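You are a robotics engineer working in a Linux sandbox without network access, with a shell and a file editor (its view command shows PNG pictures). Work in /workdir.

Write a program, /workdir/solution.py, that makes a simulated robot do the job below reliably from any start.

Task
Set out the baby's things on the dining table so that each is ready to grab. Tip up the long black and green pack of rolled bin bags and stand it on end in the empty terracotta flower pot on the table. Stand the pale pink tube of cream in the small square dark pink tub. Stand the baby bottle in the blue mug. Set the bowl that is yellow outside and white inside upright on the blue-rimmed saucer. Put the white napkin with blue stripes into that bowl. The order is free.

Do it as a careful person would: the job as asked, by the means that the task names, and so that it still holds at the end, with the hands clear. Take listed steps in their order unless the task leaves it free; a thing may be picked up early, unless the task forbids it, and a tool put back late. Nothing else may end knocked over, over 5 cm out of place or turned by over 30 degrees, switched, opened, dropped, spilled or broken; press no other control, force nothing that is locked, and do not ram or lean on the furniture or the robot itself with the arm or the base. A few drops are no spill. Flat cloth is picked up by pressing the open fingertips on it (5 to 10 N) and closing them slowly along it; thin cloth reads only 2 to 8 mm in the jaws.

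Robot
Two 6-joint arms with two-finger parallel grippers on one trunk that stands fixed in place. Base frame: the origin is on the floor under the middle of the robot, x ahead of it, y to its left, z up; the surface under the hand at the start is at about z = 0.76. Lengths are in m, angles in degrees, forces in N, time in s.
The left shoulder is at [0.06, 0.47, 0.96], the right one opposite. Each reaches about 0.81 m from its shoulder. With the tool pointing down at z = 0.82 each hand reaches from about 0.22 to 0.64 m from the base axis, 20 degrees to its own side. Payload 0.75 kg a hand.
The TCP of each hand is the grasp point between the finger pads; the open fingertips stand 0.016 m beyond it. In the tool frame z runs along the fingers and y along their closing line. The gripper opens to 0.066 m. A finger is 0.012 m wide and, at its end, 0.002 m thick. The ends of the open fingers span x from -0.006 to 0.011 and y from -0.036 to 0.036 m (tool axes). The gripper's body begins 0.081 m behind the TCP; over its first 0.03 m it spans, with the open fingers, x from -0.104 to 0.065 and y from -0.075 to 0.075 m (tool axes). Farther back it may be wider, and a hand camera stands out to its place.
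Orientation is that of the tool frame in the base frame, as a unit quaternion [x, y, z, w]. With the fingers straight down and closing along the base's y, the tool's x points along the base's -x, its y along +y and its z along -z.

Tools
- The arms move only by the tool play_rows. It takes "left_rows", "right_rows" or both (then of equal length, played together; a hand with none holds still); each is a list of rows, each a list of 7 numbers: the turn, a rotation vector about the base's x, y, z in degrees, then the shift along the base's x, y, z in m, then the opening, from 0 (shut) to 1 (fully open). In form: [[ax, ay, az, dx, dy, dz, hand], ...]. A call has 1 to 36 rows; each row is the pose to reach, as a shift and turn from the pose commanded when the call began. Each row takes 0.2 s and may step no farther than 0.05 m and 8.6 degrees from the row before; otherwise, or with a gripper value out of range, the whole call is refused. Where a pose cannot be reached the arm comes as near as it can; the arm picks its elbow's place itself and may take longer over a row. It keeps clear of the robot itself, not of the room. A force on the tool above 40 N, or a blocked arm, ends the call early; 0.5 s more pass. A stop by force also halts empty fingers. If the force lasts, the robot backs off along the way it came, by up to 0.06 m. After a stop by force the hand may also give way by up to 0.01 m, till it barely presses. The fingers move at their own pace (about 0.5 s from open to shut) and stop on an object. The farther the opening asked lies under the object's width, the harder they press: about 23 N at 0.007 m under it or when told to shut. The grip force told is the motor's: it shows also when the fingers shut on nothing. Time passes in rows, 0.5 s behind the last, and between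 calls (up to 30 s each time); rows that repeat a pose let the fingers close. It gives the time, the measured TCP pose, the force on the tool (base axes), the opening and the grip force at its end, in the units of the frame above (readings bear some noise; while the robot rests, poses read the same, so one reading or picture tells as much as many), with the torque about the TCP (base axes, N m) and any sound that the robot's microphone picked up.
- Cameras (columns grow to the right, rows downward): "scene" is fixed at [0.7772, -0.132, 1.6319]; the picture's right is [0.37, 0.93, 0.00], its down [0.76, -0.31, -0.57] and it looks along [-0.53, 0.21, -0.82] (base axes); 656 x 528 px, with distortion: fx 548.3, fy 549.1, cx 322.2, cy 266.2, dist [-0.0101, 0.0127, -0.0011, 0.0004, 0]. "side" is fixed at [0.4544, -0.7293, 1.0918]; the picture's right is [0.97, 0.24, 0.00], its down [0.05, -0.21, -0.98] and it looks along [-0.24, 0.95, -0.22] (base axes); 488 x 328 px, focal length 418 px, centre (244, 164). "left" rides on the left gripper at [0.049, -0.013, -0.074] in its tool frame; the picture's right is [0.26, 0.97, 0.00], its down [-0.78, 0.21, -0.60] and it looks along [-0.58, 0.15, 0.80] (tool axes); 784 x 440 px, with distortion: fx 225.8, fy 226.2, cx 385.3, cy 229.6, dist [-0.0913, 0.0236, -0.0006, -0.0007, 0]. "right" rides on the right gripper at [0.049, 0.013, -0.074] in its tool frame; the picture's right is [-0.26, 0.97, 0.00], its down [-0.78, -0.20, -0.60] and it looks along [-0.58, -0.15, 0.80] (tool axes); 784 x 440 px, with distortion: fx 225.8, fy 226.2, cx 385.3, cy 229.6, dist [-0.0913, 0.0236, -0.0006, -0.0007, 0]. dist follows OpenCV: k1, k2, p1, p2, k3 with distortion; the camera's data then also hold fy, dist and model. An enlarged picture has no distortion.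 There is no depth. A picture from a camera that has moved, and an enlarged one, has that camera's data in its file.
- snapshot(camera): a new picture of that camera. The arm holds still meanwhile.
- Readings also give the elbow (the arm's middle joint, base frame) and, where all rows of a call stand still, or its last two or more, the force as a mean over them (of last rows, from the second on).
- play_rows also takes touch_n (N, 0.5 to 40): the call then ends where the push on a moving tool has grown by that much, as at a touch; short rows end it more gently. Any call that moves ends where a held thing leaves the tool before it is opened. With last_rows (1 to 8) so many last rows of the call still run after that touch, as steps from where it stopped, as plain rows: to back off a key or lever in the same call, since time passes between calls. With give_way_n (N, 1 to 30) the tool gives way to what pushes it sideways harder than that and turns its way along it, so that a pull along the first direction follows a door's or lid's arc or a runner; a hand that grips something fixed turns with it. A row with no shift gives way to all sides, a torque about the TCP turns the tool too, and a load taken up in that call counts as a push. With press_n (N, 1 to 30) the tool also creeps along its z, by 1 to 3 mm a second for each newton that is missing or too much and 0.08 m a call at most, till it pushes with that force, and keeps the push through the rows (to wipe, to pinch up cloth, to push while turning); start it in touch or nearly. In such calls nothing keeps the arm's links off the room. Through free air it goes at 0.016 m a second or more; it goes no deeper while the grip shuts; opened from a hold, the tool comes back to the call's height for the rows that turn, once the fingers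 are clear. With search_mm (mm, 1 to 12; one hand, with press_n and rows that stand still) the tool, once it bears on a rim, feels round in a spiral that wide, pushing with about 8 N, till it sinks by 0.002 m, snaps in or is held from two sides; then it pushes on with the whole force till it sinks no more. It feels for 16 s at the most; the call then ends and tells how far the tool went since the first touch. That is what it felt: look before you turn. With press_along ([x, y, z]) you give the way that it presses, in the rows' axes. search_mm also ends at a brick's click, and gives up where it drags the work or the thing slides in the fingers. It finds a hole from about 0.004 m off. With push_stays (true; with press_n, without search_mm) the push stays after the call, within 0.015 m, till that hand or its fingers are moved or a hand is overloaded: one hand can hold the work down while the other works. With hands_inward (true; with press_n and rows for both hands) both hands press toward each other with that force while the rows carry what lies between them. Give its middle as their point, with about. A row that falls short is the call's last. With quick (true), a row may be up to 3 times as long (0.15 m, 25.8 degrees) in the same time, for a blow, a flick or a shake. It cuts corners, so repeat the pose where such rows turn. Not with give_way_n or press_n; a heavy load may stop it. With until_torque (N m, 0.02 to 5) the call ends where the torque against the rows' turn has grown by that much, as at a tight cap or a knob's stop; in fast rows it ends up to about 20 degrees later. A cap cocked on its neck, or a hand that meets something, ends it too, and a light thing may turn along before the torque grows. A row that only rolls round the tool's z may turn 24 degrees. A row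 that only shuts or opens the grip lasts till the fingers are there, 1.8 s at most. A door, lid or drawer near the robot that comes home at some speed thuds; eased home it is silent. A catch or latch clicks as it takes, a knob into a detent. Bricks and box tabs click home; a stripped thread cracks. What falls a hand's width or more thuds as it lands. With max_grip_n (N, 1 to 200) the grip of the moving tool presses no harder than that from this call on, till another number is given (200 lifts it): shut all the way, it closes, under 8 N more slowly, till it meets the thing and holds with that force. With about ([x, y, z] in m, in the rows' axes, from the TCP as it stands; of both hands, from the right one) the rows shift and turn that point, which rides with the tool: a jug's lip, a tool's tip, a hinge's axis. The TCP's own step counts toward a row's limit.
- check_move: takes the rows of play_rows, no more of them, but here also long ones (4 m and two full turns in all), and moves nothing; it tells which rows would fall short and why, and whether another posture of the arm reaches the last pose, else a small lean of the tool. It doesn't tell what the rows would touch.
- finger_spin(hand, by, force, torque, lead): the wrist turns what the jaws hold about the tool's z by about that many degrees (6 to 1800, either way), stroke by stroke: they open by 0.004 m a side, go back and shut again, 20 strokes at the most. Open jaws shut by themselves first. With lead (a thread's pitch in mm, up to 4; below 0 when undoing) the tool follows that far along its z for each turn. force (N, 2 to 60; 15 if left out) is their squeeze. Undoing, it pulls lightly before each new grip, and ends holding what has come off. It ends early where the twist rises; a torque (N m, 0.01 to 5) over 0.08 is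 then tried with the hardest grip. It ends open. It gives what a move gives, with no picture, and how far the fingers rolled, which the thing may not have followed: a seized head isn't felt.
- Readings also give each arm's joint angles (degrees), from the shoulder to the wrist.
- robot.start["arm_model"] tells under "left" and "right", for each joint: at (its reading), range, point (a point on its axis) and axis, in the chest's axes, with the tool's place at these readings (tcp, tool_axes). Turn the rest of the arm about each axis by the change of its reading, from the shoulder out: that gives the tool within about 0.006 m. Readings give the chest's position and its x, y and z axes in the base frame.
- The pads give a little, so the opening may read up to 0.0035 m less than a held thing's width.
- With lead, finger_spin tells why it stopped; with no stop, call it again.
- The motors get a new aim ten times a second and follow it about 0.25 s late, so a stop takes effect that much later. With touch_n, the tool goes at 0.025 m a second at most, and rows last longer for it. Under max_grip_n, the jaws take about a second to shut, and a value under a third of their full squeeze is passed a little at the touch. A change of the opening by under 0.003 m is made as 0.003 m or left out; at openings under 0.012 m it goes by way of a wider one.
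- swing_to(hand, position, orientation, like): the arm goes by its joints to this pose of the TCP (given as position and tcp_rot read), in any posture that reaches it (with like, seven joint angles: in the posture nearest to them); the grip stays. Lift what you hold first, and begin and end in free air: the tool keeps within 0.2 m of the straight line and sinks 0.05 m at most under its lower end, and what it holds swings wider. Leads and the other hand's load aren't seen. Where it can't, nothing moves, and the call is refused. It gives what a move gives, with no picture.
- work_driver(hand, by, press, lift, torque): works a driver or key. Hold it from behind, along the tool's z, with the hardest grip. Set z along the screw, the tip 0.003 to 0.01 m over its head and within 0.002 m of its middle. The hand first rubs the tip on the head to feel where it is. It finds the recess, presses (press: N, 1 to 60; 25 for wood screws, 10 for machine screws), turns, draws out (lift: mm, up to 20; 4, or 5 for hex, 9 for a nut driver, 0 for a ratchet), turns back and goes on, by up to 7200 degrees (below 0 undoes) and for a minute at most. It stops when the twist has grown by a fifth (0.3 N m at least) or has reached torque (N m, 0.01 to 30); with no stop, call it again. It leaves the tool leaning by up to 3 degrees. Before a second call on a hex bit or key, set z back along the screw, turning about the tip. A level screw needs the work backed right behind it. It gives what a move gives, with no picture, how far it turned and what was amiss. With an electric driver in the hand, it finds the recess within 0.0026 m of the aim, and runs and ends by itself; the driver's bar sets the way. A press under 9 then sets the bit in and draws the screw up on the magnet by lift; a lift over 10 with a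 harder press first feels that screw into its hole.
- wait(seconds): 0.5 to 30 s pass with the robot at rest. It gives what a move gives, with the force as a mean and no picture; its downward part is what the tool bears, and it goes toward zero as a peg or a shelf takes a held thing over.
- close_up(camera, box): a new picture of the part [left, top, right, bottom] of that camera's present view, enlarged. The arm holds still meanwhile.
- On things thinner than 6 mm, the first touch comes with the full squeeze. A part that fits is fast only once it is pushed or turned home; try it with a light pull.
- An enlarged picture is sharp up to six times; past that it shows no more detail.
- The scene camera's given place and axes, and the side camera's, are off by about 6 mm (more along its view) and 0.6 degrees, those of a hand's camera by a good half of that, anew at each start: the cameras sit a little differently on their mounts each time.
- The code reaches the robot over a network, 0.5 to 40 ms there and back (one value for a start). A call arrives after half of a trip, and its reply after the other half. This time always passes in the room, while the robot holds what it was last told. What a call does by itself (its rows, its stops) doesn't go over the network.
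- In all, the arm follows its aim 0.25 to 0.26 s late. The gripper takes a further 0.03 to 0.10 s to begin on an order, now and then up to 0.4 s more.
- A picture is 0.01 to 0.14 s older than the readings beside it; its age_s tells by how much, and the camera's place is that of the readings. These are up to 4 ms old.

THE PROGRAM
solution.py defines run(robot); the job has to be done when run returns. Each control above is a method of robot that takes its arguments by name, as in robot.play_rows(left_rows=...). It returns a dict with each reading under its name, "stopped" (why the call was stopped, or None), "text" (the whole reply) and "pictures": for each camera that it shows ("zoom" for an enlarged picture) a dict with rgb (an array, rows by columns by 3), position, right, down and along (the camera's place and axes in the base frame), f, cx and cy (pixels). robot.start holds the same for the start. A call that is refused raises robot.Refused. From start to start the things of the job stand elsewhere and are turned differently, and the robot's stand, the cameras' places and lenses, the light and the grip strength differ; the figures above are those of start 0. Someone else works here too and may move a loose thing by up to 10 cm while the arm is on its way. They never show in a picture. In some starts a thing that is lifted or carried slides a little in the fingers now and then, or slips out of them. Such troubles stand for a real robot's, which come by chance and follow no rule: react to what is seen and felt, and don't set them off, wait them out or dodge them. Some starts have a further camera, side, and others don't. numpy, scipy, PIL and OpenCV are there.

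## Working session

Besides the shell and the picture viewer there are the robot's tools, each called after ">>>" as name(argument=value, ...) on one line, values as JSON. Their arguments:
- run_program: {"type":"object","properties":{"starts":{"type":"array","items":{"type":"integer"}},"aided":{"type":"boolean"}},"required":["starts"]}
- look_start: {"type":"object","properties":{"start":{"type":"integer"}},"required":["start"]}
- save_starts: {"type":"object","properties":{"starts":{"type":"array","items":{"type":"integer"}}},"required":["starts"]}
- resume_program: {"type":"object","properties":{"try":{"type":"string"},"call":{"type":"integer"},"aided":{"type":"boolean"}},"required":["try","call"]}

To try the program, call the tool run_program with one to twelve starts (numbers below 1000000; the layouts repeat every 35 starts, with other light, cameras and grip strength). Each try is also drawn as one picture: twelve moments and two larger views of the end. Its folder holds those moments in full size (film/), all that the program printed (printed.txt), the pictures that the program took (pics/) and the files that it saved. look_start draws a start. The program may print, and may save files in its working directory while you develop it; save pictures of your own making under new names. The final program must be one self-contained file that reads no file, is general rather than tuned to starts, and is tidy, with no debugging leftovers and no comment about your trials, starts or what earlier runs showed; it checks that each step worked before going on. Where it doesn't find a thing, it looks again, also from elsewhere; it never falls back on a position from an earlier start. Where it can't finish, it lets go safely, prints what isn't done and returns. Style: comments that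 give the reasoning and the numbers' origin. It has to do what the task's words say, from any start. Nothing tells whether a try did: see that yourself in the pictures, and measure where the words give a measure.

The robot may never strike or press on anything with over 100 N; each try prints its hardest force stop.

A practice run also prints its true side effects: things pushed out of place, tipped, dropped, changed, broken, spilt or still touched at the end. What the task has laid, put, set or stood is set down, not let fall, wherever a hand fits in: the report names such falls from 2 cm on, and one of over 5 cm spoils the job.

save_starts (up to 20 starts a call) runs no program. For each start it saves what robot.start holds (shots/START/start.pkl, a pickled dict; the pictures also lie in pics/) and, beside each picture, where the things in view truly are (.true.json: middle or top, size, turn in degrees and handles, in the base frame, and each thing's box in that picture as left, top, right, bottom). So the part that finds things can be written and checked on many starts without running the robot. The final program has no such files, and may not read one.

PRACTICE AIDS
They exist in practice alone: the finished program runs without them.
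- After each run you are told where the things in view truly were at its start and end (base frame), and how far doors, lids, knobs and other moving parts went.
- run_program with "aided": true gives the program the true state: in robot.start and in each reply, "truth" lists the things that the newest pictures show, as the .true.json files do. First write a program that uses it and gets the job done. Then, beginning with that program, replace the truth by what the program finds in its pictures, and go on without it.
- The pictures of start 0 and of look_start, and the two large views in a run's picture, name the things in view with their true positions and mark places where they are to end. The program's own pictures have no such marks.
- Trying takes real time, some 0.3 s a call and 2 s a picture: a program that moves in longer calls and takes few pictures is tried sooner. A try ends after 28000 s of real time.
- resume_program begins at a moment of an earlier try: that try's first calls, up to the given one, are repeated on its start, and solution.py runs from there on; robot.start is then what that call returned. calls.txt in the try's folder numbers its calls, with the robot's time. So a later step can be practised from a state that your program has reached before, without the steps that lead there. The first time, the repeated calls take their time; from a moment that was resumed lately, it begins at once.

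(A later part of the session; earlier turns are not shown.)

View /workdir/view/d.png

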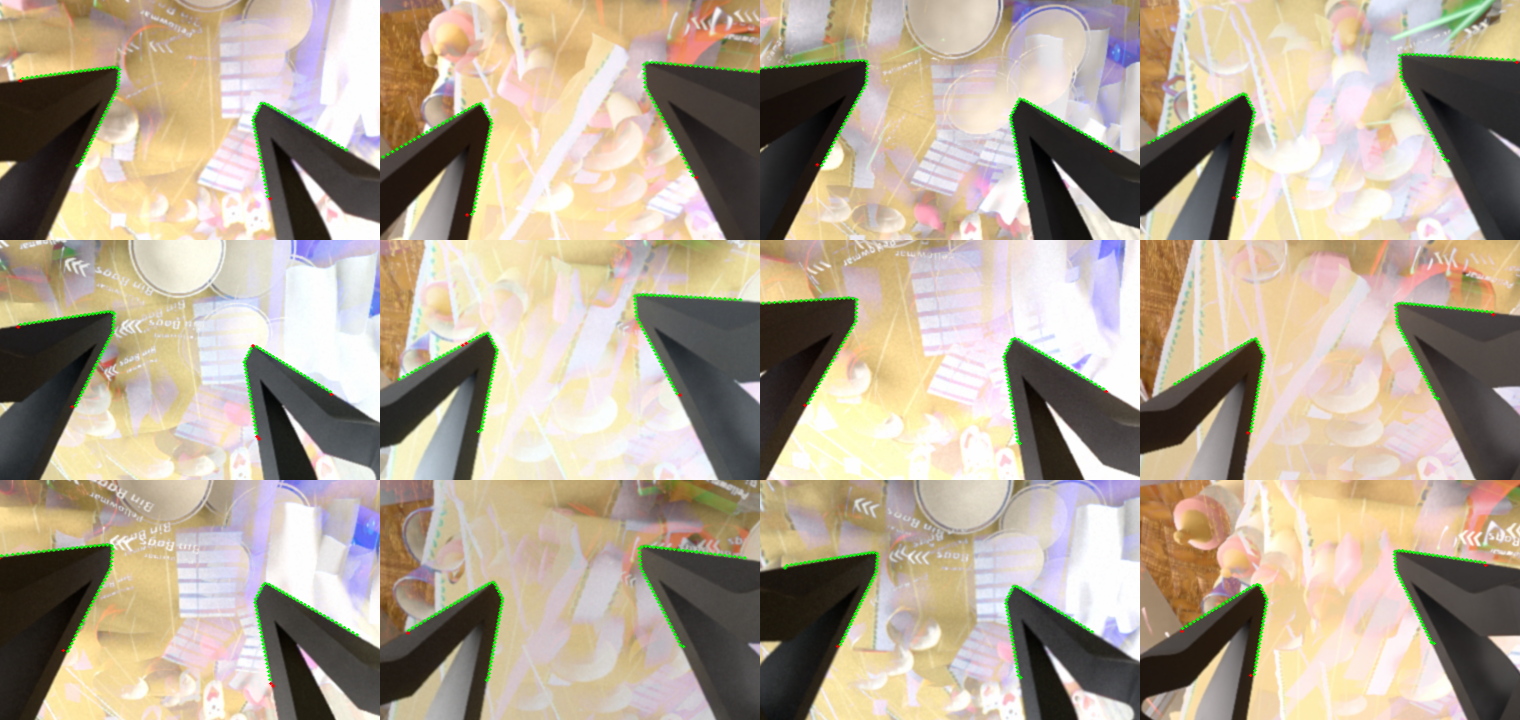

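```bash
cd /workdir && wc -l src/*.py && cat src/a_shapes.py
```

```text
  170 src/a_shapes.py
  381 src/b_view.py
  160 src/c_arm.py
  261 src/d_plan.py
  213 src/e_world.py
  380 src/f_job.py
 1565 total
import copy

import cv2
import numpy as np
from scipy.spatial import ConvexHull
from scipy.spatial.transform import Rotation

TABLE = 0.76                    # height of the table top (task sheet)
UP = np.array([0.0, 0.0, 1.0])


# ---------------------------------------------------------------- geometry

def rotation(vector):
    return Rotation.from_rotvec(vector.reshape(-1, 3)).as_matrix().reshape(vector.shape + (3,))


def turn(axis, degrees):
    return rotation(np.radians(degrees)[..., None] * np.eye(3)["xyz".index(axis)])


def unit(v):
    return v / max(np.linalg.norm(v), 1e-9)


def grid(*ranges):
    return [values.ravel() for values in np.meshgrid(*ranges)]


class Pose:
    """A rigid frame, or an array of them; a * b is the frame b, given in a, seen from outside."""

    def __init__(self, p=(0, 0, 0), R=np.eye(3)):
        p, R = np.array(p, float), np.array(R, float)
        self.p, self.R = p + 0 * R[..., 0], R + 0 * p[..., None]        # one for each of the other

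    def __getitem__(self, index):
        return Pose(self.p[index], self.R[index])

    def __mul__(self, other):
        return Pose((self.R @ other.p[..., None])[..., 0] + self.p, self.R @ other.R)

    def inv(self):
        return Pose(R=self.R.swapaxes(-1, -2)) * Pose(-self.p)

    def apply(self, points):
        return points @ self.R.swapaxes(-1, -2) + (self.p if self.p.ndim == 1 else self.p[..., None, :])

    def local(self, points):
        return (points - self.p) @ self.R

    def shifted(self, by):
        return Pose(self.p + by, self.R)

    def backed(self, by):
        """Moved back along its own z."""
        return self.shifted(-np.asarray(by)[..., None] * self.R[..., 2])

    def step_to(self, other):
        """Turn (rotation vector, rad) and shift that lead to the other pose, in base axes."""
        return np.concatenate([Rotation.from_matrix(other.R @ self.R.swapaxes(-1, -2)).as_rotvec(), other.p - self.p], -1)

    def stepped(self, step):
        return Pose(self.p + step[..., 3:], rotation(step[..., :3]) @ self.R)


def stack(poses):
    return Pose([pose.p for pose in poses], [pose.R for pose in poses])


# ------------------------------------------------------------------ shapes

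def rings(*profile, half=(0, 0), n=40):
    """Points of a round body from (radius, height) pairs in mm; half pulls it out to a rounded box."""
    a = (np.arange(n) + 0.5) * 2 * np.pi / n
    c, s = np.cos(a), np.sin(a)
    return np.vstack([np.c_[r * c + half[0] * np.sign(c), r * s + half[1] * np.sign(s), np.full(n, z)]
                      for r, z in profile]) / 1000


def box(x, y, z):
    """Corners of a box from three ranges in mm."""
    return np.array([[a, b, c] for a in x for b in y for c in z]) / 1000


def skin(points, spacing):
    """Points all over the surface of a convex set, about `spacing` apart."""
    shares = np.random.default_rng(0).dirichlet([0.3] * 3, 200)
    dense = (shares @ points[ConvexHull(points).simplices]).reshape(-1, 3)
    return np.vstack([points, dense[np.unique(np.round(dense / spacing), axis=0, return_index=True)[1]]])


class Part:
    """A convex piece of a thing. Its outline in a picture is an edge with `colour` inside,
    or, for colour "line", a thin blue line."""

    def __init__(self, points, colour=None):
        self.points, self.colour = points, colour
        self.middle = points.mean(0)
        self.radius = np.linalg.norm(points - self.middle, axis=1).max()
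        solid = np.ptp(points[:, 2]) > 0
        self.planes = np.unique(ConvexHull(points).equations.round(5), axis=0) if solid else None

    def distance(self, points):
        """Distance from the piece, a little too small near its corners; below 0 inside."""
        return (points @ self.planes[:, :3].T + self.planes[:, 3]).max(-1)

    def blocks(self, points, eye, grown):
        """Which of the sight lines from the points to the eye pass through the piece."""
        a = points @ self.planes[:, :3].T + self.planes[:, 3] - grown
        b = eye @ self.planes[:, :3].T + self.planes[:, 3] - grown
        t = a / np.where(a == b, 1e-12, a - b)
        enter, leave = np.where(a > 0, t, 0).max(1), np.where(b > 0, t, 1).min(1)
        return (enter < leave) & ~((a > 0) & (b > 0)).any(1)


# The pack's body: a roll that is pinched flat toward the two sealed ends.
ROLL = np.vstack([rings((24.5, 29), (24.5, 161)) * [1.03, 1, 1], rings((24.5, 14), (24.5, 176)) * [0.1, 1, 1]])

# Sizes in mm, measured in enlarged pictures. The origin is the middle of the foot, z the axis.
SHAPES = {
    "tub": [Part(rings((5, 0), (7.5, 65), half=(29.5, 34.5), n=16), "crimson")],
    "pot": [Part(rings((59.5, 85), (59.5, 108)), "clay"), Part(rings((39.3, 0), (56, 85)), "clay")],
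    "mug": [Part(rings((36, 90)), "china"), Part(rings((37.6, 90)), "line"),
            Part(rings((23.5, 0), (35.5, 26), (38.3, 90)))],
    "bowl": [Part(rings((61.3, 65.5)), "white"), Part(rings((30, 0), (47, 22), (58, 40), (65, 65)))],
    "saucer": [Part(rings((35, 0), (68, 16), (68, 18)), "white"), Part(rings((63, 18)), "line")],
    "tube": [Part(rings((1, 0), (4, 2), (6.6, 7), (6.6, 103), (4, 108), (1, 110), half=(15.5, 5.5), n=16), "pink")],
    "bottle": [Part(rings((23, 0), (26.5, 5), (26.5, 86)), "white"),
               Part(rings((24, 116), (24, 130), (22, 132)), "salmon"),
               Part(rings((15.5, 132), (5, 164), n=12))],
    "pack": [Part(ROLL, "wrapper"), Part(box((-1, 1), (-25, 25), (0, 190)), "wrapper"),
             Part(np.vstack([ROLL[ROLL[:, 1] > 0.010], box((0,), (11, 25), (0, 190))]), "green")],
    "tissue box": [Part(box((-110, 110), (-62, 62), (0, 68)), "blue"), Part(box((-95, 95), (-35, 35), (68, 85)))],
}
HEIGHT = {name: max(part.points[:, 2].max() for part in parts) for name, parts in SHAPES.items()}
SYMMETRY = {"tub": 180, "tube": 180, "tissue box": 180, "pack": 360}     # turn that looks the same; the others are round
LYING = {"pack": (turn("y", -90), 0.026), "tube": (turn("x", 90), 0.0125), "bottle": (turn("y", -90), 0.027)}


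def resting(name, lying, x, y, yaw):
    """Pose of a thing that stands or lies on the table with its middle over x, y."""
    if not lying:
        return Pose((x, y, TABLE), turn("z", yaw))
    R, height = LYING[name]
    return Pose((x, y, TABLE + height), turn("z", yaw) @ R) * Pose((0, 0, -HEIGHT[name] / 2))


# Cuts through a finger in mm: z, range of x, range of y from the gripping face.
FINGER = [(16, (-4, 7), (0, 2)), (-32, (-21, 20), (2, 24)), (-46, (-26, 29), (4, 27)), (-78, (-21, 21), (5, 28))]
FINGER_END = [(16, (-1.3, 8.5), (0.1, 2.7)), (-20, (-15.5, 15.3), (4.3, 20)), (-46, (-27, 29), (2, 28))]


def fingers(width, cuts=FINGER):
    """Both fingers in the tool frame, as convex pieces from the tip back. They taper both ways."""
    cuts = [box(x, y, (z,)) for z, x, y in cuts]
    return [(np.vstack(pair) + [0, width / 2, 0]) * [1, side, 1] for pair in zip(cuts, cuts[1:]) for side in (-1, 1)]


WIDEST = 0.066      # full opening of the gripper
SHAPES["fingers"] = [Part(points, "black" if i < 2 else None) for i, points in enumerate(fingers(WIDEST, FINGER_END))]

# The rest of the hand in the tool frame: rail, motor, the two camera housings, wrist.
HAND_BODY = [box((-22, 22), (-76, 76), (-101, -75)), box((-38, 30), (-22, 22), (-137, -88)),
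             box((-113, -38), (-22, 22), (-141, -100)), box((20, 64), (-27, 27), (-92, -71)),
             box((-38, 38), (-38, 38), (-235, -135))]

FOREARM = box((-38, 38), (-38, 38), (0, 290))
UPPER_ARM = box((-35, 85), (-50, 50), (0, 330))
PLATE_EDGE = (0.181, 0.835)     # x and z of the front edge of the black plate that the arms stand on
```

```bash
cd /workdir && cat src/b_view.py
```

```text
# ----------------------------------------------------------------- pictures

# Colours as ranges of log(R/G), log(G/B) and log brightness, after the picture has been
# balanced so that the yellow tablecloth reads CLOTH. That takes out exposure and colour cast.
CLOTH = np.array([0.10, 0.32, 0.0])
COLOURS = {
    "crimson": [((0.7, 9), (-9, 0.05), (-9, 9))],
    "clay": [((0.40, 1.1), (0.22, 9), (-9, 0.3))],
    "white": [((-0.02, 0.14), (-0.02, 0.20), (-0.6, 9))],
    "china": [((-0.02, 0.16), (0.02, 0.23), (-1.5, 9))],
    "pink": [((0.14, 0.55), (-0.2, 0.10), (-0.8, 9))],
    "salmon": [((0.17, 0.6), (-0.02, 0.19), (-0.8, 9))],
    "green": [((-9, -0.15), (0.25, 9), (-9, 9))],
    "wrapper": [((-9, -0.1), (0.2, 9), (-9, 9)), ((-9, 0.22), (-0.3, 0.15), (-9, -0.8)), ((-9, 0.35), (-0.3, 0.33), (-9, -1.3))],
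    "black": [((-9, 0.25), (-0.3, 0.2), (-9, -0.75))],
    "blue": [((-9, -0.15), (-9, -0.45), (-9, 9))],
    "stripe": [((-0.4, -0.07), (-0.45, -0.06), (-1.3, 9))],
    "napkin": [((-0.4, 0.14), (-0.45, 0.16), (-1.1, 9))],
}
SOFT = np.array([0.05, 0.06, 0.3])      # over this much beyond its range a colour fades out


def sample(image, uv):
    flat = uv.reshape(len(uv), -1, 2).astype(np.float32)
    return cv2.remap(image, flat, None, cv2.INTER_LINEAR).reshape(uv.shape[:-1] + image.shape[2:])


class Body:
    """Something whose pose is estimated: a thing or a camera. It may ride on a carrier (a hand, a pot)."""

    def __init__(self, pose, name=None):
        self.name, self.carrier, self.place = name, None, pose

    @property
    def pose(self):
        return self.carrier.pose * self.place if self.carrier else self.place

    def hand_to(self, carrier):
        self.carrier, self.place = carrier, carrier.pose.inv() * self.pose if carrier else self.pose

    def basis(self):
        """Turn and shift, in base axes, for each of the six numbers that correct the pose."""
        return np.kron(np.eye(2), self.pose.R)

    def correct(self, step):
        self.place = self.place * Pose(step[3:], rotation(step[:3]))

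    @property
    def lying(self):
        return abs(self.pose.R[2, 2]) < 0.5

    def spread(self, degrees, mm):
        """Covariance of those six numbers, for a doubt about and along the base's axes."""
        sigma = np.r_[np.radians(degrees) * np.ones(3), np.ones(3) * mm / 1000]
        return self.basis().T @ np.diag(sigma ** 2) @ self.basis()

    def leeway(self, mm):
        """The same for a move of about `mm`, in the ways that are open to a thing where it is."""
        if isinstance(self.carrier, Arm):       # between the pads it mostly swings about the closing line
            link = np.kron(np.eye(2), self.place.R.T)
            link[3:, :3] = self.place.R.T @ np.cross(self.place.p, np.eye(3))
            sigma = mm * np.r_[np.radians([0.8, 2, 0.8]), 0.001, 0.0004, 0.001]
            return link @ np.diag(sigma ** 2) @ link.T
        if self.carrier:
            return self.spread(mm, mm)
        yaw = mm if self.lying or self.name in SYMMETRY else 0.02       # on the table it slides, turns or rolls
        roll = np.radians(mm) * (self.lying and self.name == "pack")
        return self.spread(np.array([0.02, 0.02, yaw]), np.array([mm, mm, 0.05])) + np.diag([0, 0, roll ** 2, 0, 0, 0])


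class Doubt:
    """Joint covariance of the poses of some bodies."""

    def __init__(self, spreads):
        self.columns, self.matrix = {}, np.zeros((0, 0))
        for body, spread in spreads.items():
            self.reset(body, spread)

    def reset(self, body, spread):
        if body not in self.columns:
            self.columns[body] = slice(len(self.matrix), len(self.matrix) + 6)
            self.matrix = np.pad(self.matrix, (0, 6))
        self.matrix[self.columns[body]] = self.matrix[:, self.columns[body]] = 0
        self.widen(body, spread)

    def widen(self, body, spread):
        self.matrix[self.columns[body], self.columns[body]] += spread


def camera_pose(picture):
    axes = np.array([picture["right"], picture["down"], picture["along"]], float).T
    return Pose(picture["position"], Rotation.from_matrix(axes).as_matrix())


class View:
    """One picture, taken by a camera that sits at `mount` on `body`."""

    def __init__(self, picture, body, mount=Pose()):
        self.body, self.mount = body, mount
        self.f = np.array([picture["f"], picture.get("fy", picture["f"])])
        self.centre = np.array([picture["cx"], picture["cy"]])
        self.dist = np.array(picture.get("dist", np.zeros(5)))
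        self.rgb = cv2.GaussianBlur(picture["rgb"].astype(np.float32), (0, 0), 0.7)
        self.light = cv2.GaussianBlur(picture["rgb"].astype(np.float32) ** 2, (0, 0), 0.7)
        self.free = np.pad(np.ones(np.array(self.rgb.shape[:2]) - 6, np.float32), 3)
        self.maps = {}
        r, g, b = np.log(self.rgb + 12).transpose(2, 0, 1)     # 12: keeps the grain of dark pixels small
        self.tone = np.dstack([r - g, g - b, (r + g + b) / 3])
        self.tone += (CLOTH - self.cloth_tone()).astype(np.float32)

    @property
    def pose(self):
        return self.body.pose * self.mount

    @property
    def steep(self):
        """Whether it looks down on the table; from the side, things and lines run together."""
        return self.pose.R[2, 2] < -0.45

    def cloth_tone(self):
        grid = np.stack(np.meshgrid(np.arange(0.25, 0.75, 0.01), np.arange(-0.2, 0.42, 0.01), TABLE), -1)
        tones = sample(self.tone, self.project(grid.reshape(-1, 3)))
        yellow = (abs(tones[:, 0] - 0.1) < 0.16) & (abs(tones[:, 1] - 0.37) < 0.2) & (tones[:, 2] > 4.2)
        return np.median(tones[yellow], 0) if yellow.sum() > 30 else CLOTH + [0, 0, 5.1]

    def pixels(self, local):
        """Pixels of points in the camera's frame; points behind it land far outside the picture."""
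        x, y = (np.clip(local[..., i] / np.maximum(local[..., 2], 1e-3), -4, 4) for i in (0, 1))
        k1, k2, p1, p2, k3 = self.dist
        r2 = x * x + y * y
        k = 1 + r2 * (k1 + r2 * (k2 + r2 * k3))
        k += 2 * (p1 * y + p2 * x)
        return np.stack([(x * k + p2 * r2) * self.f[0] + self.centre[0], (y * k + p1 * r2) * self.f[1] + self.centre[1]], -1)

    def project(self, points):
        return self.pixels(self.pose.local(points))

    def like(self, colour):
        """How much each pixel looks like the colour, 0 to 1. For "line": how blue and dark it is."""
        if colour not in self.maps:
            if colour == "line":
                self.maps[colour] = self.tone @ np.float32([-1, -1, -0.7])
            else:
                fits = []
                for ranges in np.array(COLOURS[colour], np.float32):
                    beyond = np.maximum(ranges[:, 0] - self.tone, self.tone - ranges[:, 1]) / SOFT
                    fits.append(np.clip(1 - np.maximum.reduce(list(beyond.transpose(2, 0, 1))), 0, 1))
                self.maps[colour] = np.max(fits, 0).astype(np.float32)
        return self.maps[colour]

    def outline(self, points, count):
        """Points along the outline of a convex set: in space, in pixels, and their outward normals."""
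        pose = self.pose
        nearness = 1 / np.linalg.norm(points - pose.p, axis=1, keepdims=True)
        rays = (points - pose.p) * nearness
        # The hull is taken as seen straight on, so that it is right also for things beside the camera.
        ahead = unit(rays.mean(0))
        across = unit(np.array([ahead[1], -ahead[0], 0]) + 1e-6)
        flat = rays @ np.c_[across, np.cross(ahead, across)] / np.maximum(rays @ ahead, 0.02)[:, None]
        loop = cv2.convexHull(flat.astype(np.float32), returnPoints=False)[:, 0]
        corners = np.c_[rays, nearness][np.r_[loop, loop[0]]]
        run = np.r_[0, np.cumsum(np.linalg.norm(np.diff(corners[:, :3], axis=0), axis=1))]
        at = ((np.arange(count) + 0.5) / count + np.array([[0], [0.002], [-0.002]])) * run[-1]
        mixed = np.stack([np.interp(at, run, column) for column in corners.T], -1)
        on = pose.p + mixed[..., :3] / mixed[..., 3:]
        uv = self.pixels(pose.local(on))
        along = (uv[1] - uv[2]) / (np.linalg.norm(uv[1] - uv[2], axis=1, keepdims=True) + 1e-9)
        return on[0], uv[0], along[:, ::-1] * [1, -1]

    def cover(self, points, margin):
        """Mark what lies behind a piece of the robot as not seen."""
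        depth = self.pose.local(points)[:, 2]
        if depth.max() > 0.02:
            forward = np.maximum(0.005 - depth, 0)[:, None] * self.pose.R[:, 2]
            polygon = np.clip(self.outline(points + forward, 300)[1], -3000, 3000).astype(np.int32)
            cv2.fillPoly(self.free, [polygon], 0)
            cv2.polylines(self.free, [polygon], True, 0, 2 * margin)

    def contrast(self, colour, uv, normal, gap):
        """How well the pixels `gap` to either side of the points fit an outline of the colour, 0 to 1."""
        image = self.like(colour)
        inside, outside = sample(image, uv - gap * normal), sample(image, uv + gap * normal)
        if colour == "line":        # the blue lines stand out by 0.1 to 0.5, by distance
            return np.clip((sample(image, uv) - np.maximum(inside, outside)) / 0.12, 0, 1)
        return np.clip(inside - outside, 0, 1)


class Trace:
    """The stretches of one part's outline that nothing hides in a view."""

    def __init__(self, view, thing, part, things):
        self.view, self.thing, self.colour = view, thing, part.colour
        eye = view.pose.p
        size = part.radius * view.f[0] / np.linalg.norm(thing.pose.apply(part.middle) - eye)
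        count = int(np.clip(1.2 * size, 24, 80))
        points, uv, normal = view.outline(thing.pose.apply(part.points), count)
        depth = view.pose.local(points)[:, 2]
        seen = (sample(view.free, uv) > 0.99) & (depth > 0.02)
        sight = (eye - points) / np.linalg.norm(eye - points, axis=1, keepdims=True)
        for other in things if seen.any() else ():
            for piece in SHAPES[other.name]:
                if piece is part or piece.planes is None:
                    continue
                if np.linalg.norm(np.cross(other.pose.apply(piece.middle) - points, sight), axis=1).min() > piece.radius + 0.003:
                    continue
                if other is not thing:
                    start, grown = points + 0.004 * sight, 0.002
                elif piece.colour == part.colour:       # no edge shows in front of the same colour either
                    start, grown = points - 0.2 * sight, -0.0005
                else:
                    start, grown = points + 0.004 * sight, -0.0005
                seen &= ~piece.blocks(other.pose.local(start), other.pose.local(eye), grown)
        self.points, self.uv, self.normal = points[seen], uv[seen], normal[seen]
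        self.weight = min(1.0, 30 / count)          # neighbouring points share their errors
        self.scale = view.f[0] / np.maximum(depth[seen], 0.05) / 1000           # pixels per mm
        self.gap = np.maximum(1.8, 2.2 * self.scale * (self.colour == "line"))[:, None, None]

    def match(self, reach):
        """For each point: pixels along its normal to the best edge within reach, and how good that is."""
        steps = np.arange(-reach - 1, reach + 1.1, 0.5)
        normal = self.normal[:, None]
        uv = self.uv[:, None] + steps[:, None] * normal
        fits = self.view.contrast(self.colour, uv, normal, self.gap) * sample(self.view.free, uv)
        if self.colour == "line":
            blue = self.view.like("line")
            peak = 2 * sample(blue, uv) - sample(blue, uv - self.gap * normal) - sample(blue, uv + self.gap * normal)
        else:
            peak = np.linalg.norm(sample(self.view.light, uv + 0.7 * normal) - sample(self.view.light, uv - 0.7 * normal), axis=2)
        # The colour says which edge it is, the steepest change says exactly where it lies.
        top = np.zeros(peak.shape, bool)
        top[:, 1:-1] = (peak[:, 1:-1] >= peak[:, 2:]) & (peak[:, 1:-1] > peak[:, :-2])
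        fits = cv2.dilate(fits, np.ones((1, 3))) * top
        best = (fits * np.maximum(peak, 0) ** 0.3 * np.exp(-0.5 * (steps / (1.2 * reach)) ** 2)).argmax(1)
        rows, best = np.arange(len(best)), np.clip(best, 1, len(steps) - 2)
        a, b, c = (peak[rows, best + k] for k in (-1, 0, 1))
        fine = np.clip((c - a) / np.maximum(2 * b - a - c, 1e-6) / 4, -0.25, 0.25)
        return steps[best] + fine, fits[rows, best]


def traces(views, wanted, things):
    found = [Trace(view, thing, part, things) for view in views for thing in wanted
             for part in SHAPES[thing.name] if part.colour]
    return [trace for trace in found if len(trace.points) > 2]


def support(views, thing, things):
    """Share of the thing's expected outline that the pictures show, and on how many points that rests."""
    hits = total = 0.0
    for trace in traces(views, [thing], things):
        offset, fits = trace.match(3)
        hits += trace.weight * (np.minimum(1.5 * fits, 1) * (abs(offset) < 1.3 + 0.8 * trace.scale)).sum()
        total += trace.weight * len(fits)
    return hits / max(total, 1), total


def absent(views, thing, things):
    """Whether the pictures show other colours where the thing should be. A missing outline alone does not
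    tell that: there is none where the black pack is seen against the black plate."""
    right = total = 0.0
    for trace in traces(views, [thing], things):
        if trace.colour != "line":
            inside = trace.uv - (1.5 + 2 * trace.scale[:, None]) * trace.normal
            right += trace.weight * sample(trace.view.like(trace.colour), inside).sum()
            total += trace.weight * len(inside)
    return right < 0.5 * total - 3


def fit(views, wanted, things, doubt, reaches, guesses=None):
    """Correct the bodies in `doubt` until the outlines of the `wanted` things lie on the edges in the pictures.

    Robust least squares, a round for each of the `reaches` (mm), with the doubt as its prior;
    the doubt shrinks by what the pictures tell."""
    prior = normal = np.linalg.inv(doubt.matrix)
    moved = np.zeros(len(prior))
    for body, step in (guesses or {}).items():
        body.correct(step)
        moved[doubt.columns[body]] = step
    for reach in reaches:
        rows, offsets, weights, widths = [], [], [], []
        for trace in traces(views, wanted, things):
            pixels = max(3, round(reach * max(np.median(trace.scale), 0.5)))
            offset, fits = trace.match(pixels)
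            slope = ((trace.view.project(trace.points + 1e-4 * np.eye(3)[:, None]) - trace.uv) * trace.normal).sum(2).T / 1e-4
            row = np.zeros((len(offset), len(prior)))
            for body, sign in ((trace.thing, 1), (trace.thing.carrier, 1), (trace.view.body, -1)):
                if body in doubt.columns:
                    lever = trace.points - body.pose.p
                    row[:, doubt.columns[body]] += sign * np.c_[np.cross(lever, slope), slope] @ body.basis()
            sigma = np.hypot(0.7, 0.7 * trace.scale)        # grain of the picture, and 0.7 mm of the shapes
            rows.append(row)
            offsets.append(offset)
            weights.append(fits * trace.weight / sigma ** 2)
            widths.append(np.maximum(sigma, pixels / 4))
        if not rows:
            break
        J, offset, weight, width = (np.concatenate(v) for v in (rows, offsets, weights, widths))
        step = np.zeros(len(prior))
        for widen in (3, 2, 1.5, 1, 1, 1):
            w = weight / (1 + ((offset - J @ step) / (widen * 1.5 * width)) ** 2) ** 2
            normal = J.T @ (w[:, None] * J) + prior
            step = np.linalg.solve(normal, J.T @ (w * offset) - prior @ moved)
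        moved += step
        for body, column in doubt.columns.items():
            body.correct(step[column])
    doubt.matrix = np.linalg.inv(normal)


def merit(views, thing, things):
    """The support, marked down where little of the thing can be seen."""
    share, total = support(views, thing, things)
    return share * total / (total + 10)


CELL = 0.005        # step of the searches


def square(half):
    """Level shifts that fill a square."""
    within = np.arange(-half, half - 1e-9, CELL)
    return np.c_[tuple(grid(within, within, [0.0]))]


def rough_fit(name, poses, offsets, views):
    """Try each of the poses with each of the offsets. Returns the best score and its pose."""
    scores = np.zeros((len(poses.p), len(offsets)))
    for view in views:
        gap = 1.5 + CELL * view.f[0] / max(np.linalg.norm(poses.p.mean(0) - view.pose.p), 0.15)
        for part in SHAPES[name]:
            if part.colour:
                points, _, normal = map(np.array, zip(*(view.outline(each, 20) for each in poses.apply(part.points))))
                uv = view.project(points[:, None] + offsets[:, None])
                scores += (view.contrast(part.colour, uv, normal[:, None], gap) * sample(view.free, uv)).sum(2)
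    pose, offset = np.unravel_index(scores.argmax(), scores.shape)
    return scores.max(), poses[pose].shifted(offsets[offset])


def on_table(name, views, lying, near=None):
    """The likeliest poses of a thing anywhere on the table, or within 0.15 m of `near`."""
    tile = 0.06
    offsets = square(tile / 2)
    key = [part for part in SHAPES[name] if part.colour not in (None, "line")][-1]
    yaws = np.arange(0, 360, 12) if lying else np.arange(0, SYMMETRY.get(name, 1), 20)
    # Outlines are only tried on the tiles where most of the views show the thing's own colour.
    tiles = np.c_[tuple(grid(np.arange(0.23, 0.76, tile), np.arange(-0.27, 0.6, tile)))]
    if near is not None:
        tiles = tiles[np.linalg.norm(tiles - near[:2], axis=1) < 0.15]
    height = TABLE + (LYING[name][1] if lying else key.middle[2])
    spots = np.c_[tiles, np.full(len(tiles), height)][:, None] + 1.5 * offsets
    shown = sum(sample(view.like(key.colour), view.project(spots)) for view in views) if len(tiles) else spots[..., 0]
    promise = np.sort(shown, axis=1)[:, -6:].mean(1)
    tiles = tiles[np.argsort(-promise)[:min((promise > 0.5).sum(), 360 // len(yaws))]]
    peaks = [rough_fit(name, resting(name, lying, x, y, yaws), offsets, views) for x, y in tiles]
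    return [pose for _, pose in sorted(peaks, key=lambda peak: -peak[0])[:4]]


def best_of(name, poses, carrier, views, others):
    """Fit the thing from each of the poses; returns the best merit and the thing as it was fitted."""
    best = (0.0, None)
    for pose in poses:
        thing = Body(pose, name)
        thing.hand_to(carrier)
        fit(views, [thing], others + [thing], Doubt({thing: thing.leeway(6 if carrier else 15)}), (12, 7, 4))
        best = max(best, (merit(views, thing, others + [thing]), thing), key=lambda pair: pair[0])
    return best


def aim(view, things):
    """First guess for a camera that is far off: the correction that turns it, by up to 9 degrees
    about each axis, so that the outlines fit best."""
    found, pose = traces([view], things, things), view.body.pose
    best = np.zeros(3)
    for degrees, gap in ((np.arange(-9, 9.1, 1.5), 5), (np.arange(-1.5, 1.6, 0.5), 2.5)):
        turns = best + np.radians(np.stack(np.meshgrid(degrees, degrees, degrees[::2]), -1).reshape(-1, 3)) @ pose.R.T
        score = -0.05 * (np.degrees(turns) ** 2).sum(1)
        for trace in found:
            uv = view.project(Pose(pose.p, rotation(-turns)).apply(trace.points - pose.p))
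            score += trace.weight * (view.contrast(trace.colour, uv, trace.normal, gap) * sample(view.free, uv)).sum(1)
        best = turns[score.argmax()]
    return np.linalg.solve(view.body.basis(), np.r_[best, 0, 0, 0])
```

```bash
cd /workdir && cat src/c_arm.py
```

```text
# --------------------------------------------------------------------- arms

# The arm as robot.start["arm_model"] describes it: waist, shoulder, elbow and a three-axis wrist.
SHOULDER = {"left": np.array([0.06, 0.47, 0.96]), "right": np.array([0.06, -0.47, 0.96])}
TO_ELBOW, TO_WRIST, TO_TCP = np.array([0.06, 0, 0.3]), 0.3, 0.2
# Joint friction reads as a force along the arm that grows as the elbow straightens: some 24 N at
# an elbow angle of 75 degrees, 32 N at 55, and the 40 N that stop a call at about 42.
STRAINED = np.radians(50)
STRETCH, EASY_STRETCH = 0.585, 0.555        # wrist from shoulder, at elbow angles of 42 and 59 degrees
# Joint ranges in degrees, less a margin; the wrist also stays bent, away from its singular posture.
LIMITS = np.radians([(-100, 100), (-60, 64), (25, 165), (-150, 150), (14, 118), (-165, 165)]).T
# A joint starts to move only once its command leads it by this much (measured, in degrees).
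FRICTION = np.radians([0.2, 0.9, 0.6, 0.1, 0.35, 0.2]) * 0.8
DOWN = np.diag([-1.0, 1.0, -1.0])       # fingers straight down, closing along y


class Trouble(Exception):
    """A step did not work out; it is taken up again from a new look."""


class Slip(Trouble):
    """What the hand held is gone."""


class Strain(Trouble):
    """A stop by force with the arm so far stretched that the joints' friction alone can cause it."""


def links(q, side):
    """Frames of the upper arm, the forearm and the tool for joint angles (..., 6)."""
    a = np.moveaxis(np.degrees(q), -1, 0)
    upper = Pose(SHOULDER[side], turn("z", a[0]) @ turn("y", a[1]))
    fore = upper * Pose(TO_ELBOW, turn("y", a[2])) * Pose(R=turn("z", a[3]))
    return upper, fore, fore * Pose(TO_WRIST * UP, turn("y", a[4]) @ turn("z", a[5])) * Pose(TO_TCP * UP)


def joints(pose, side):
    """Joint angles for a tool pose, elbow up. Beyond its reach the arm comes out straight."""
    x, y, z = np.moveaxis(pose.backed(TO_TCP).p - SHOULDER[side], -1, 0)
    upper, crook = np.linalg.norm(TO_ELBOW), np.arctan2(TO_ELBOW[0], TO_ELBOW[2])
    bend = np.arccos(np.clip((x * x + y * y + z * z - upper ** 2 - TO_WRIST ** 2) / (2 * upper * TO_WRIST), -1, 1))
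    waist, elbow = np.arctan2(y, x), bend + crook
    shoulder = np.arctan2(np.hypot(x, y), z) - np.arctan2(TO_WRIST * np.sin(bend), upper + TO_WRIST * np.cos(bend)) - crook
    M = turn("y", -np.degrees(shoulder + elbow)) @ turn("z", -np.degrees(waist)) @ pose.R
    return np.stack([waist, shoulder, elbow, np.arctan2(M[..., 1, 2], M[..., 0, 2]),
                     np.arccos(np.clip(M[..., 2, 2], -1, 1)), np.arctan2(M[..., 2, 1], -M[..., 2, 0])], -1)


def joint_margin(q):
    return np.minimum(q - LIMITS[0], LIMITS[1] - q).min(-1)


def straight(start, end, count=8):
    return start.stepped(np.linspace(0, 1, count)[:, None] * start.step_to(end))


def apart(a, b):
    """Distance between two poses; a turn counts as it shows 0.1 m from the origin."""
    step = a.step_to(b)
    return np.hypot(0.1 * np.linalg.norm(step[:3]), np.linalg.norm(step[3:]))


class Arm(Body):
    """One arm. The hand truly lies up to 6 degrees from where it is read; that is carried as an
    offset on each joint, which the pictures of the hand's camera keep correcting."""

    def __init__(self, robot, side):
        super().__init__(None, side)
        self.robot, self.offset, self.lead = robot, np.zeros(6), np.zeros(6)
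        self.opening, self.travelled = 1.0, np.zeros(6)
        self.read(robot.start)
        self.mount = self.pose.inv() * camera_pose(robot.start["pictures"][side])

    def read(self, reply):
        turned = Rotation.from_quat(reply[self.name + "_tcp_rot"]).as_matrix()
        self.q = joints(Pose(reply[self.name + "_position"], turned), self.name)
        self.width = reply[self.name + "_gripper_width"]
        self.correct(0)

    def correct(self, step):
        self.offset = self.offset + step
        self.place = links(self.q + self.offset, self.name)[2]

    def basis(self):
        return self.pose.step_to(links(self.q + self.offset + 1e-5 * np.eye(6), self.name)[2]).T / 1e-5

    def pieces(self):
        """The arm as convex point sets in the base frame."""
        upper, fore, tool = links(self.q + self.offset, self.name)
        return [upper.apply(UPPER_ARM), fore.apply(FOREARM)] + [tool.apply(p) for p in fingers(self.width) + HAND_BODY]

    def play(self, steps, openings, **options):
        rows = np.c_[np.degrees(steps[:, :3]), steps[:, 3:], np.ones(len(steps)) * openings]
        try:
            reply = self.robot.play_rows(**{self.name + "_rows": rows.tolist()}, **options)
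        except self.robot.Refused as refusal:
            raise Trouble(refusal) from None
        before = self.q
        self.read(reply)
        self.travelled += abs(self.q - before)
        self.opening = rows[-1, 6]
        if reply["stopped"] or any("out of reach" in key for key in reply):
            self.lead = np.zeros(6)
            reason = reply["stopped"] or "the %s arm fell short" % self.name
            strained = "force" in reason and self.q[2] < STRAINED + np.radians(5)
            raise (Slip if "left the tool" in reason else Strain if strained else Trouble)(reason)
        return reply

    def follow(self, path, pace):
        """Move along an array of true tool poses. A stretched arm that is stopped goes on from where it is."""
        for _ in range(3):
            try:
                return self.drive(path, pace)
            except Strain:
                nearest = np.argmin([self.miss(pose) for pose in path[:-1]])
                path = stack([self.pose, *path[nearest + 1:]])
        self.drive(path, pace)

    def drive(self, path, pace):
        """Play the rows for a path, about `pace` metres and at most 5 degrees each."""
        way = joints(path, self.name) - self.offset
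        way[0] = self.q
        steps = path[:-1].step_to(path[1:])
        turns = np.maximum(np.linalg.norm(steps[:, :3], axis=1), abs(np.diff(way, axis=0)).max(1))
        run = np.r_[0, np.cumsum(np.maximum(np.linalg.norm(steps[:, 3:], axis=1) / pace, turns / np.radians(5)) + 1e-6)]
        # One more row at each end for a soft start and stop.
        count = int(np.ceil(run[-1])) + 2
        advance = np.cumsum(np.minimum(np.minimum(np.arange(count), np.arange(count)[::-1]) + 0.5, 1.5))
        wanted = np.stack([np.interp(advance / advance[-1] * run[-1], run, angles) for angles in way.T], 1)
        # The arm's sag changes along a long way, so the last rows of one are a call of their own that makes up for it.
        cut = count - 6 if count > 16 else count
        reached = self.q
        for part in np.array_split(wanted[:cut], -(-cut // 36)) + [wanted[cut:]] * (cut < count):
            start, last, commands = links(self.q + self.lead, self.name)[2], self.q, []
            fading = np.maximum(1 - np.arange(1, len(part) + 1) / 4, 0)[:, None] * (self.q - reached)
            reached = part[-1]
            for q in part + fading:
                # Each joint's command leads it in the way it is to go, so that friction leaves no lag.
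                self.lead = self.lead + np.clip(np.clip(self.lead + 5 * (q - last), -FRICTION, FRICTION) - self.lead,
                                                -FRICTION, FRICTION)
                commands.append(q + self.lead)
                last = q
            self.play(start.step_to(links(np.array(commands), self.name)[2]), self.opening)

    def miss(self, pose):
        return apart(self.pose, pose)

    def go(self, pose, pace=0.012, tries=1):
        """Straight move. The joints stick and slip by some millimetres, so with more tries it is
        repeated until it happens to end well: within 2 mm, and 1.5 mm more for each repeat."""
        for repeat in range(tries):
            self.follow(straight(self.pose, pose), pace)
            if self.miss(pose) < 0.002 + 0.0015 * repeat:
                break

    def set_width(self, width, rows=3, **options):
        openings = np.linspace(self.opening, width / WIDEST, rows + 1)[1:]
        return self.play(np.zeros((rows + 2, 6)), np.r_[openings, openings[-1], openings[-1]], **options)
```

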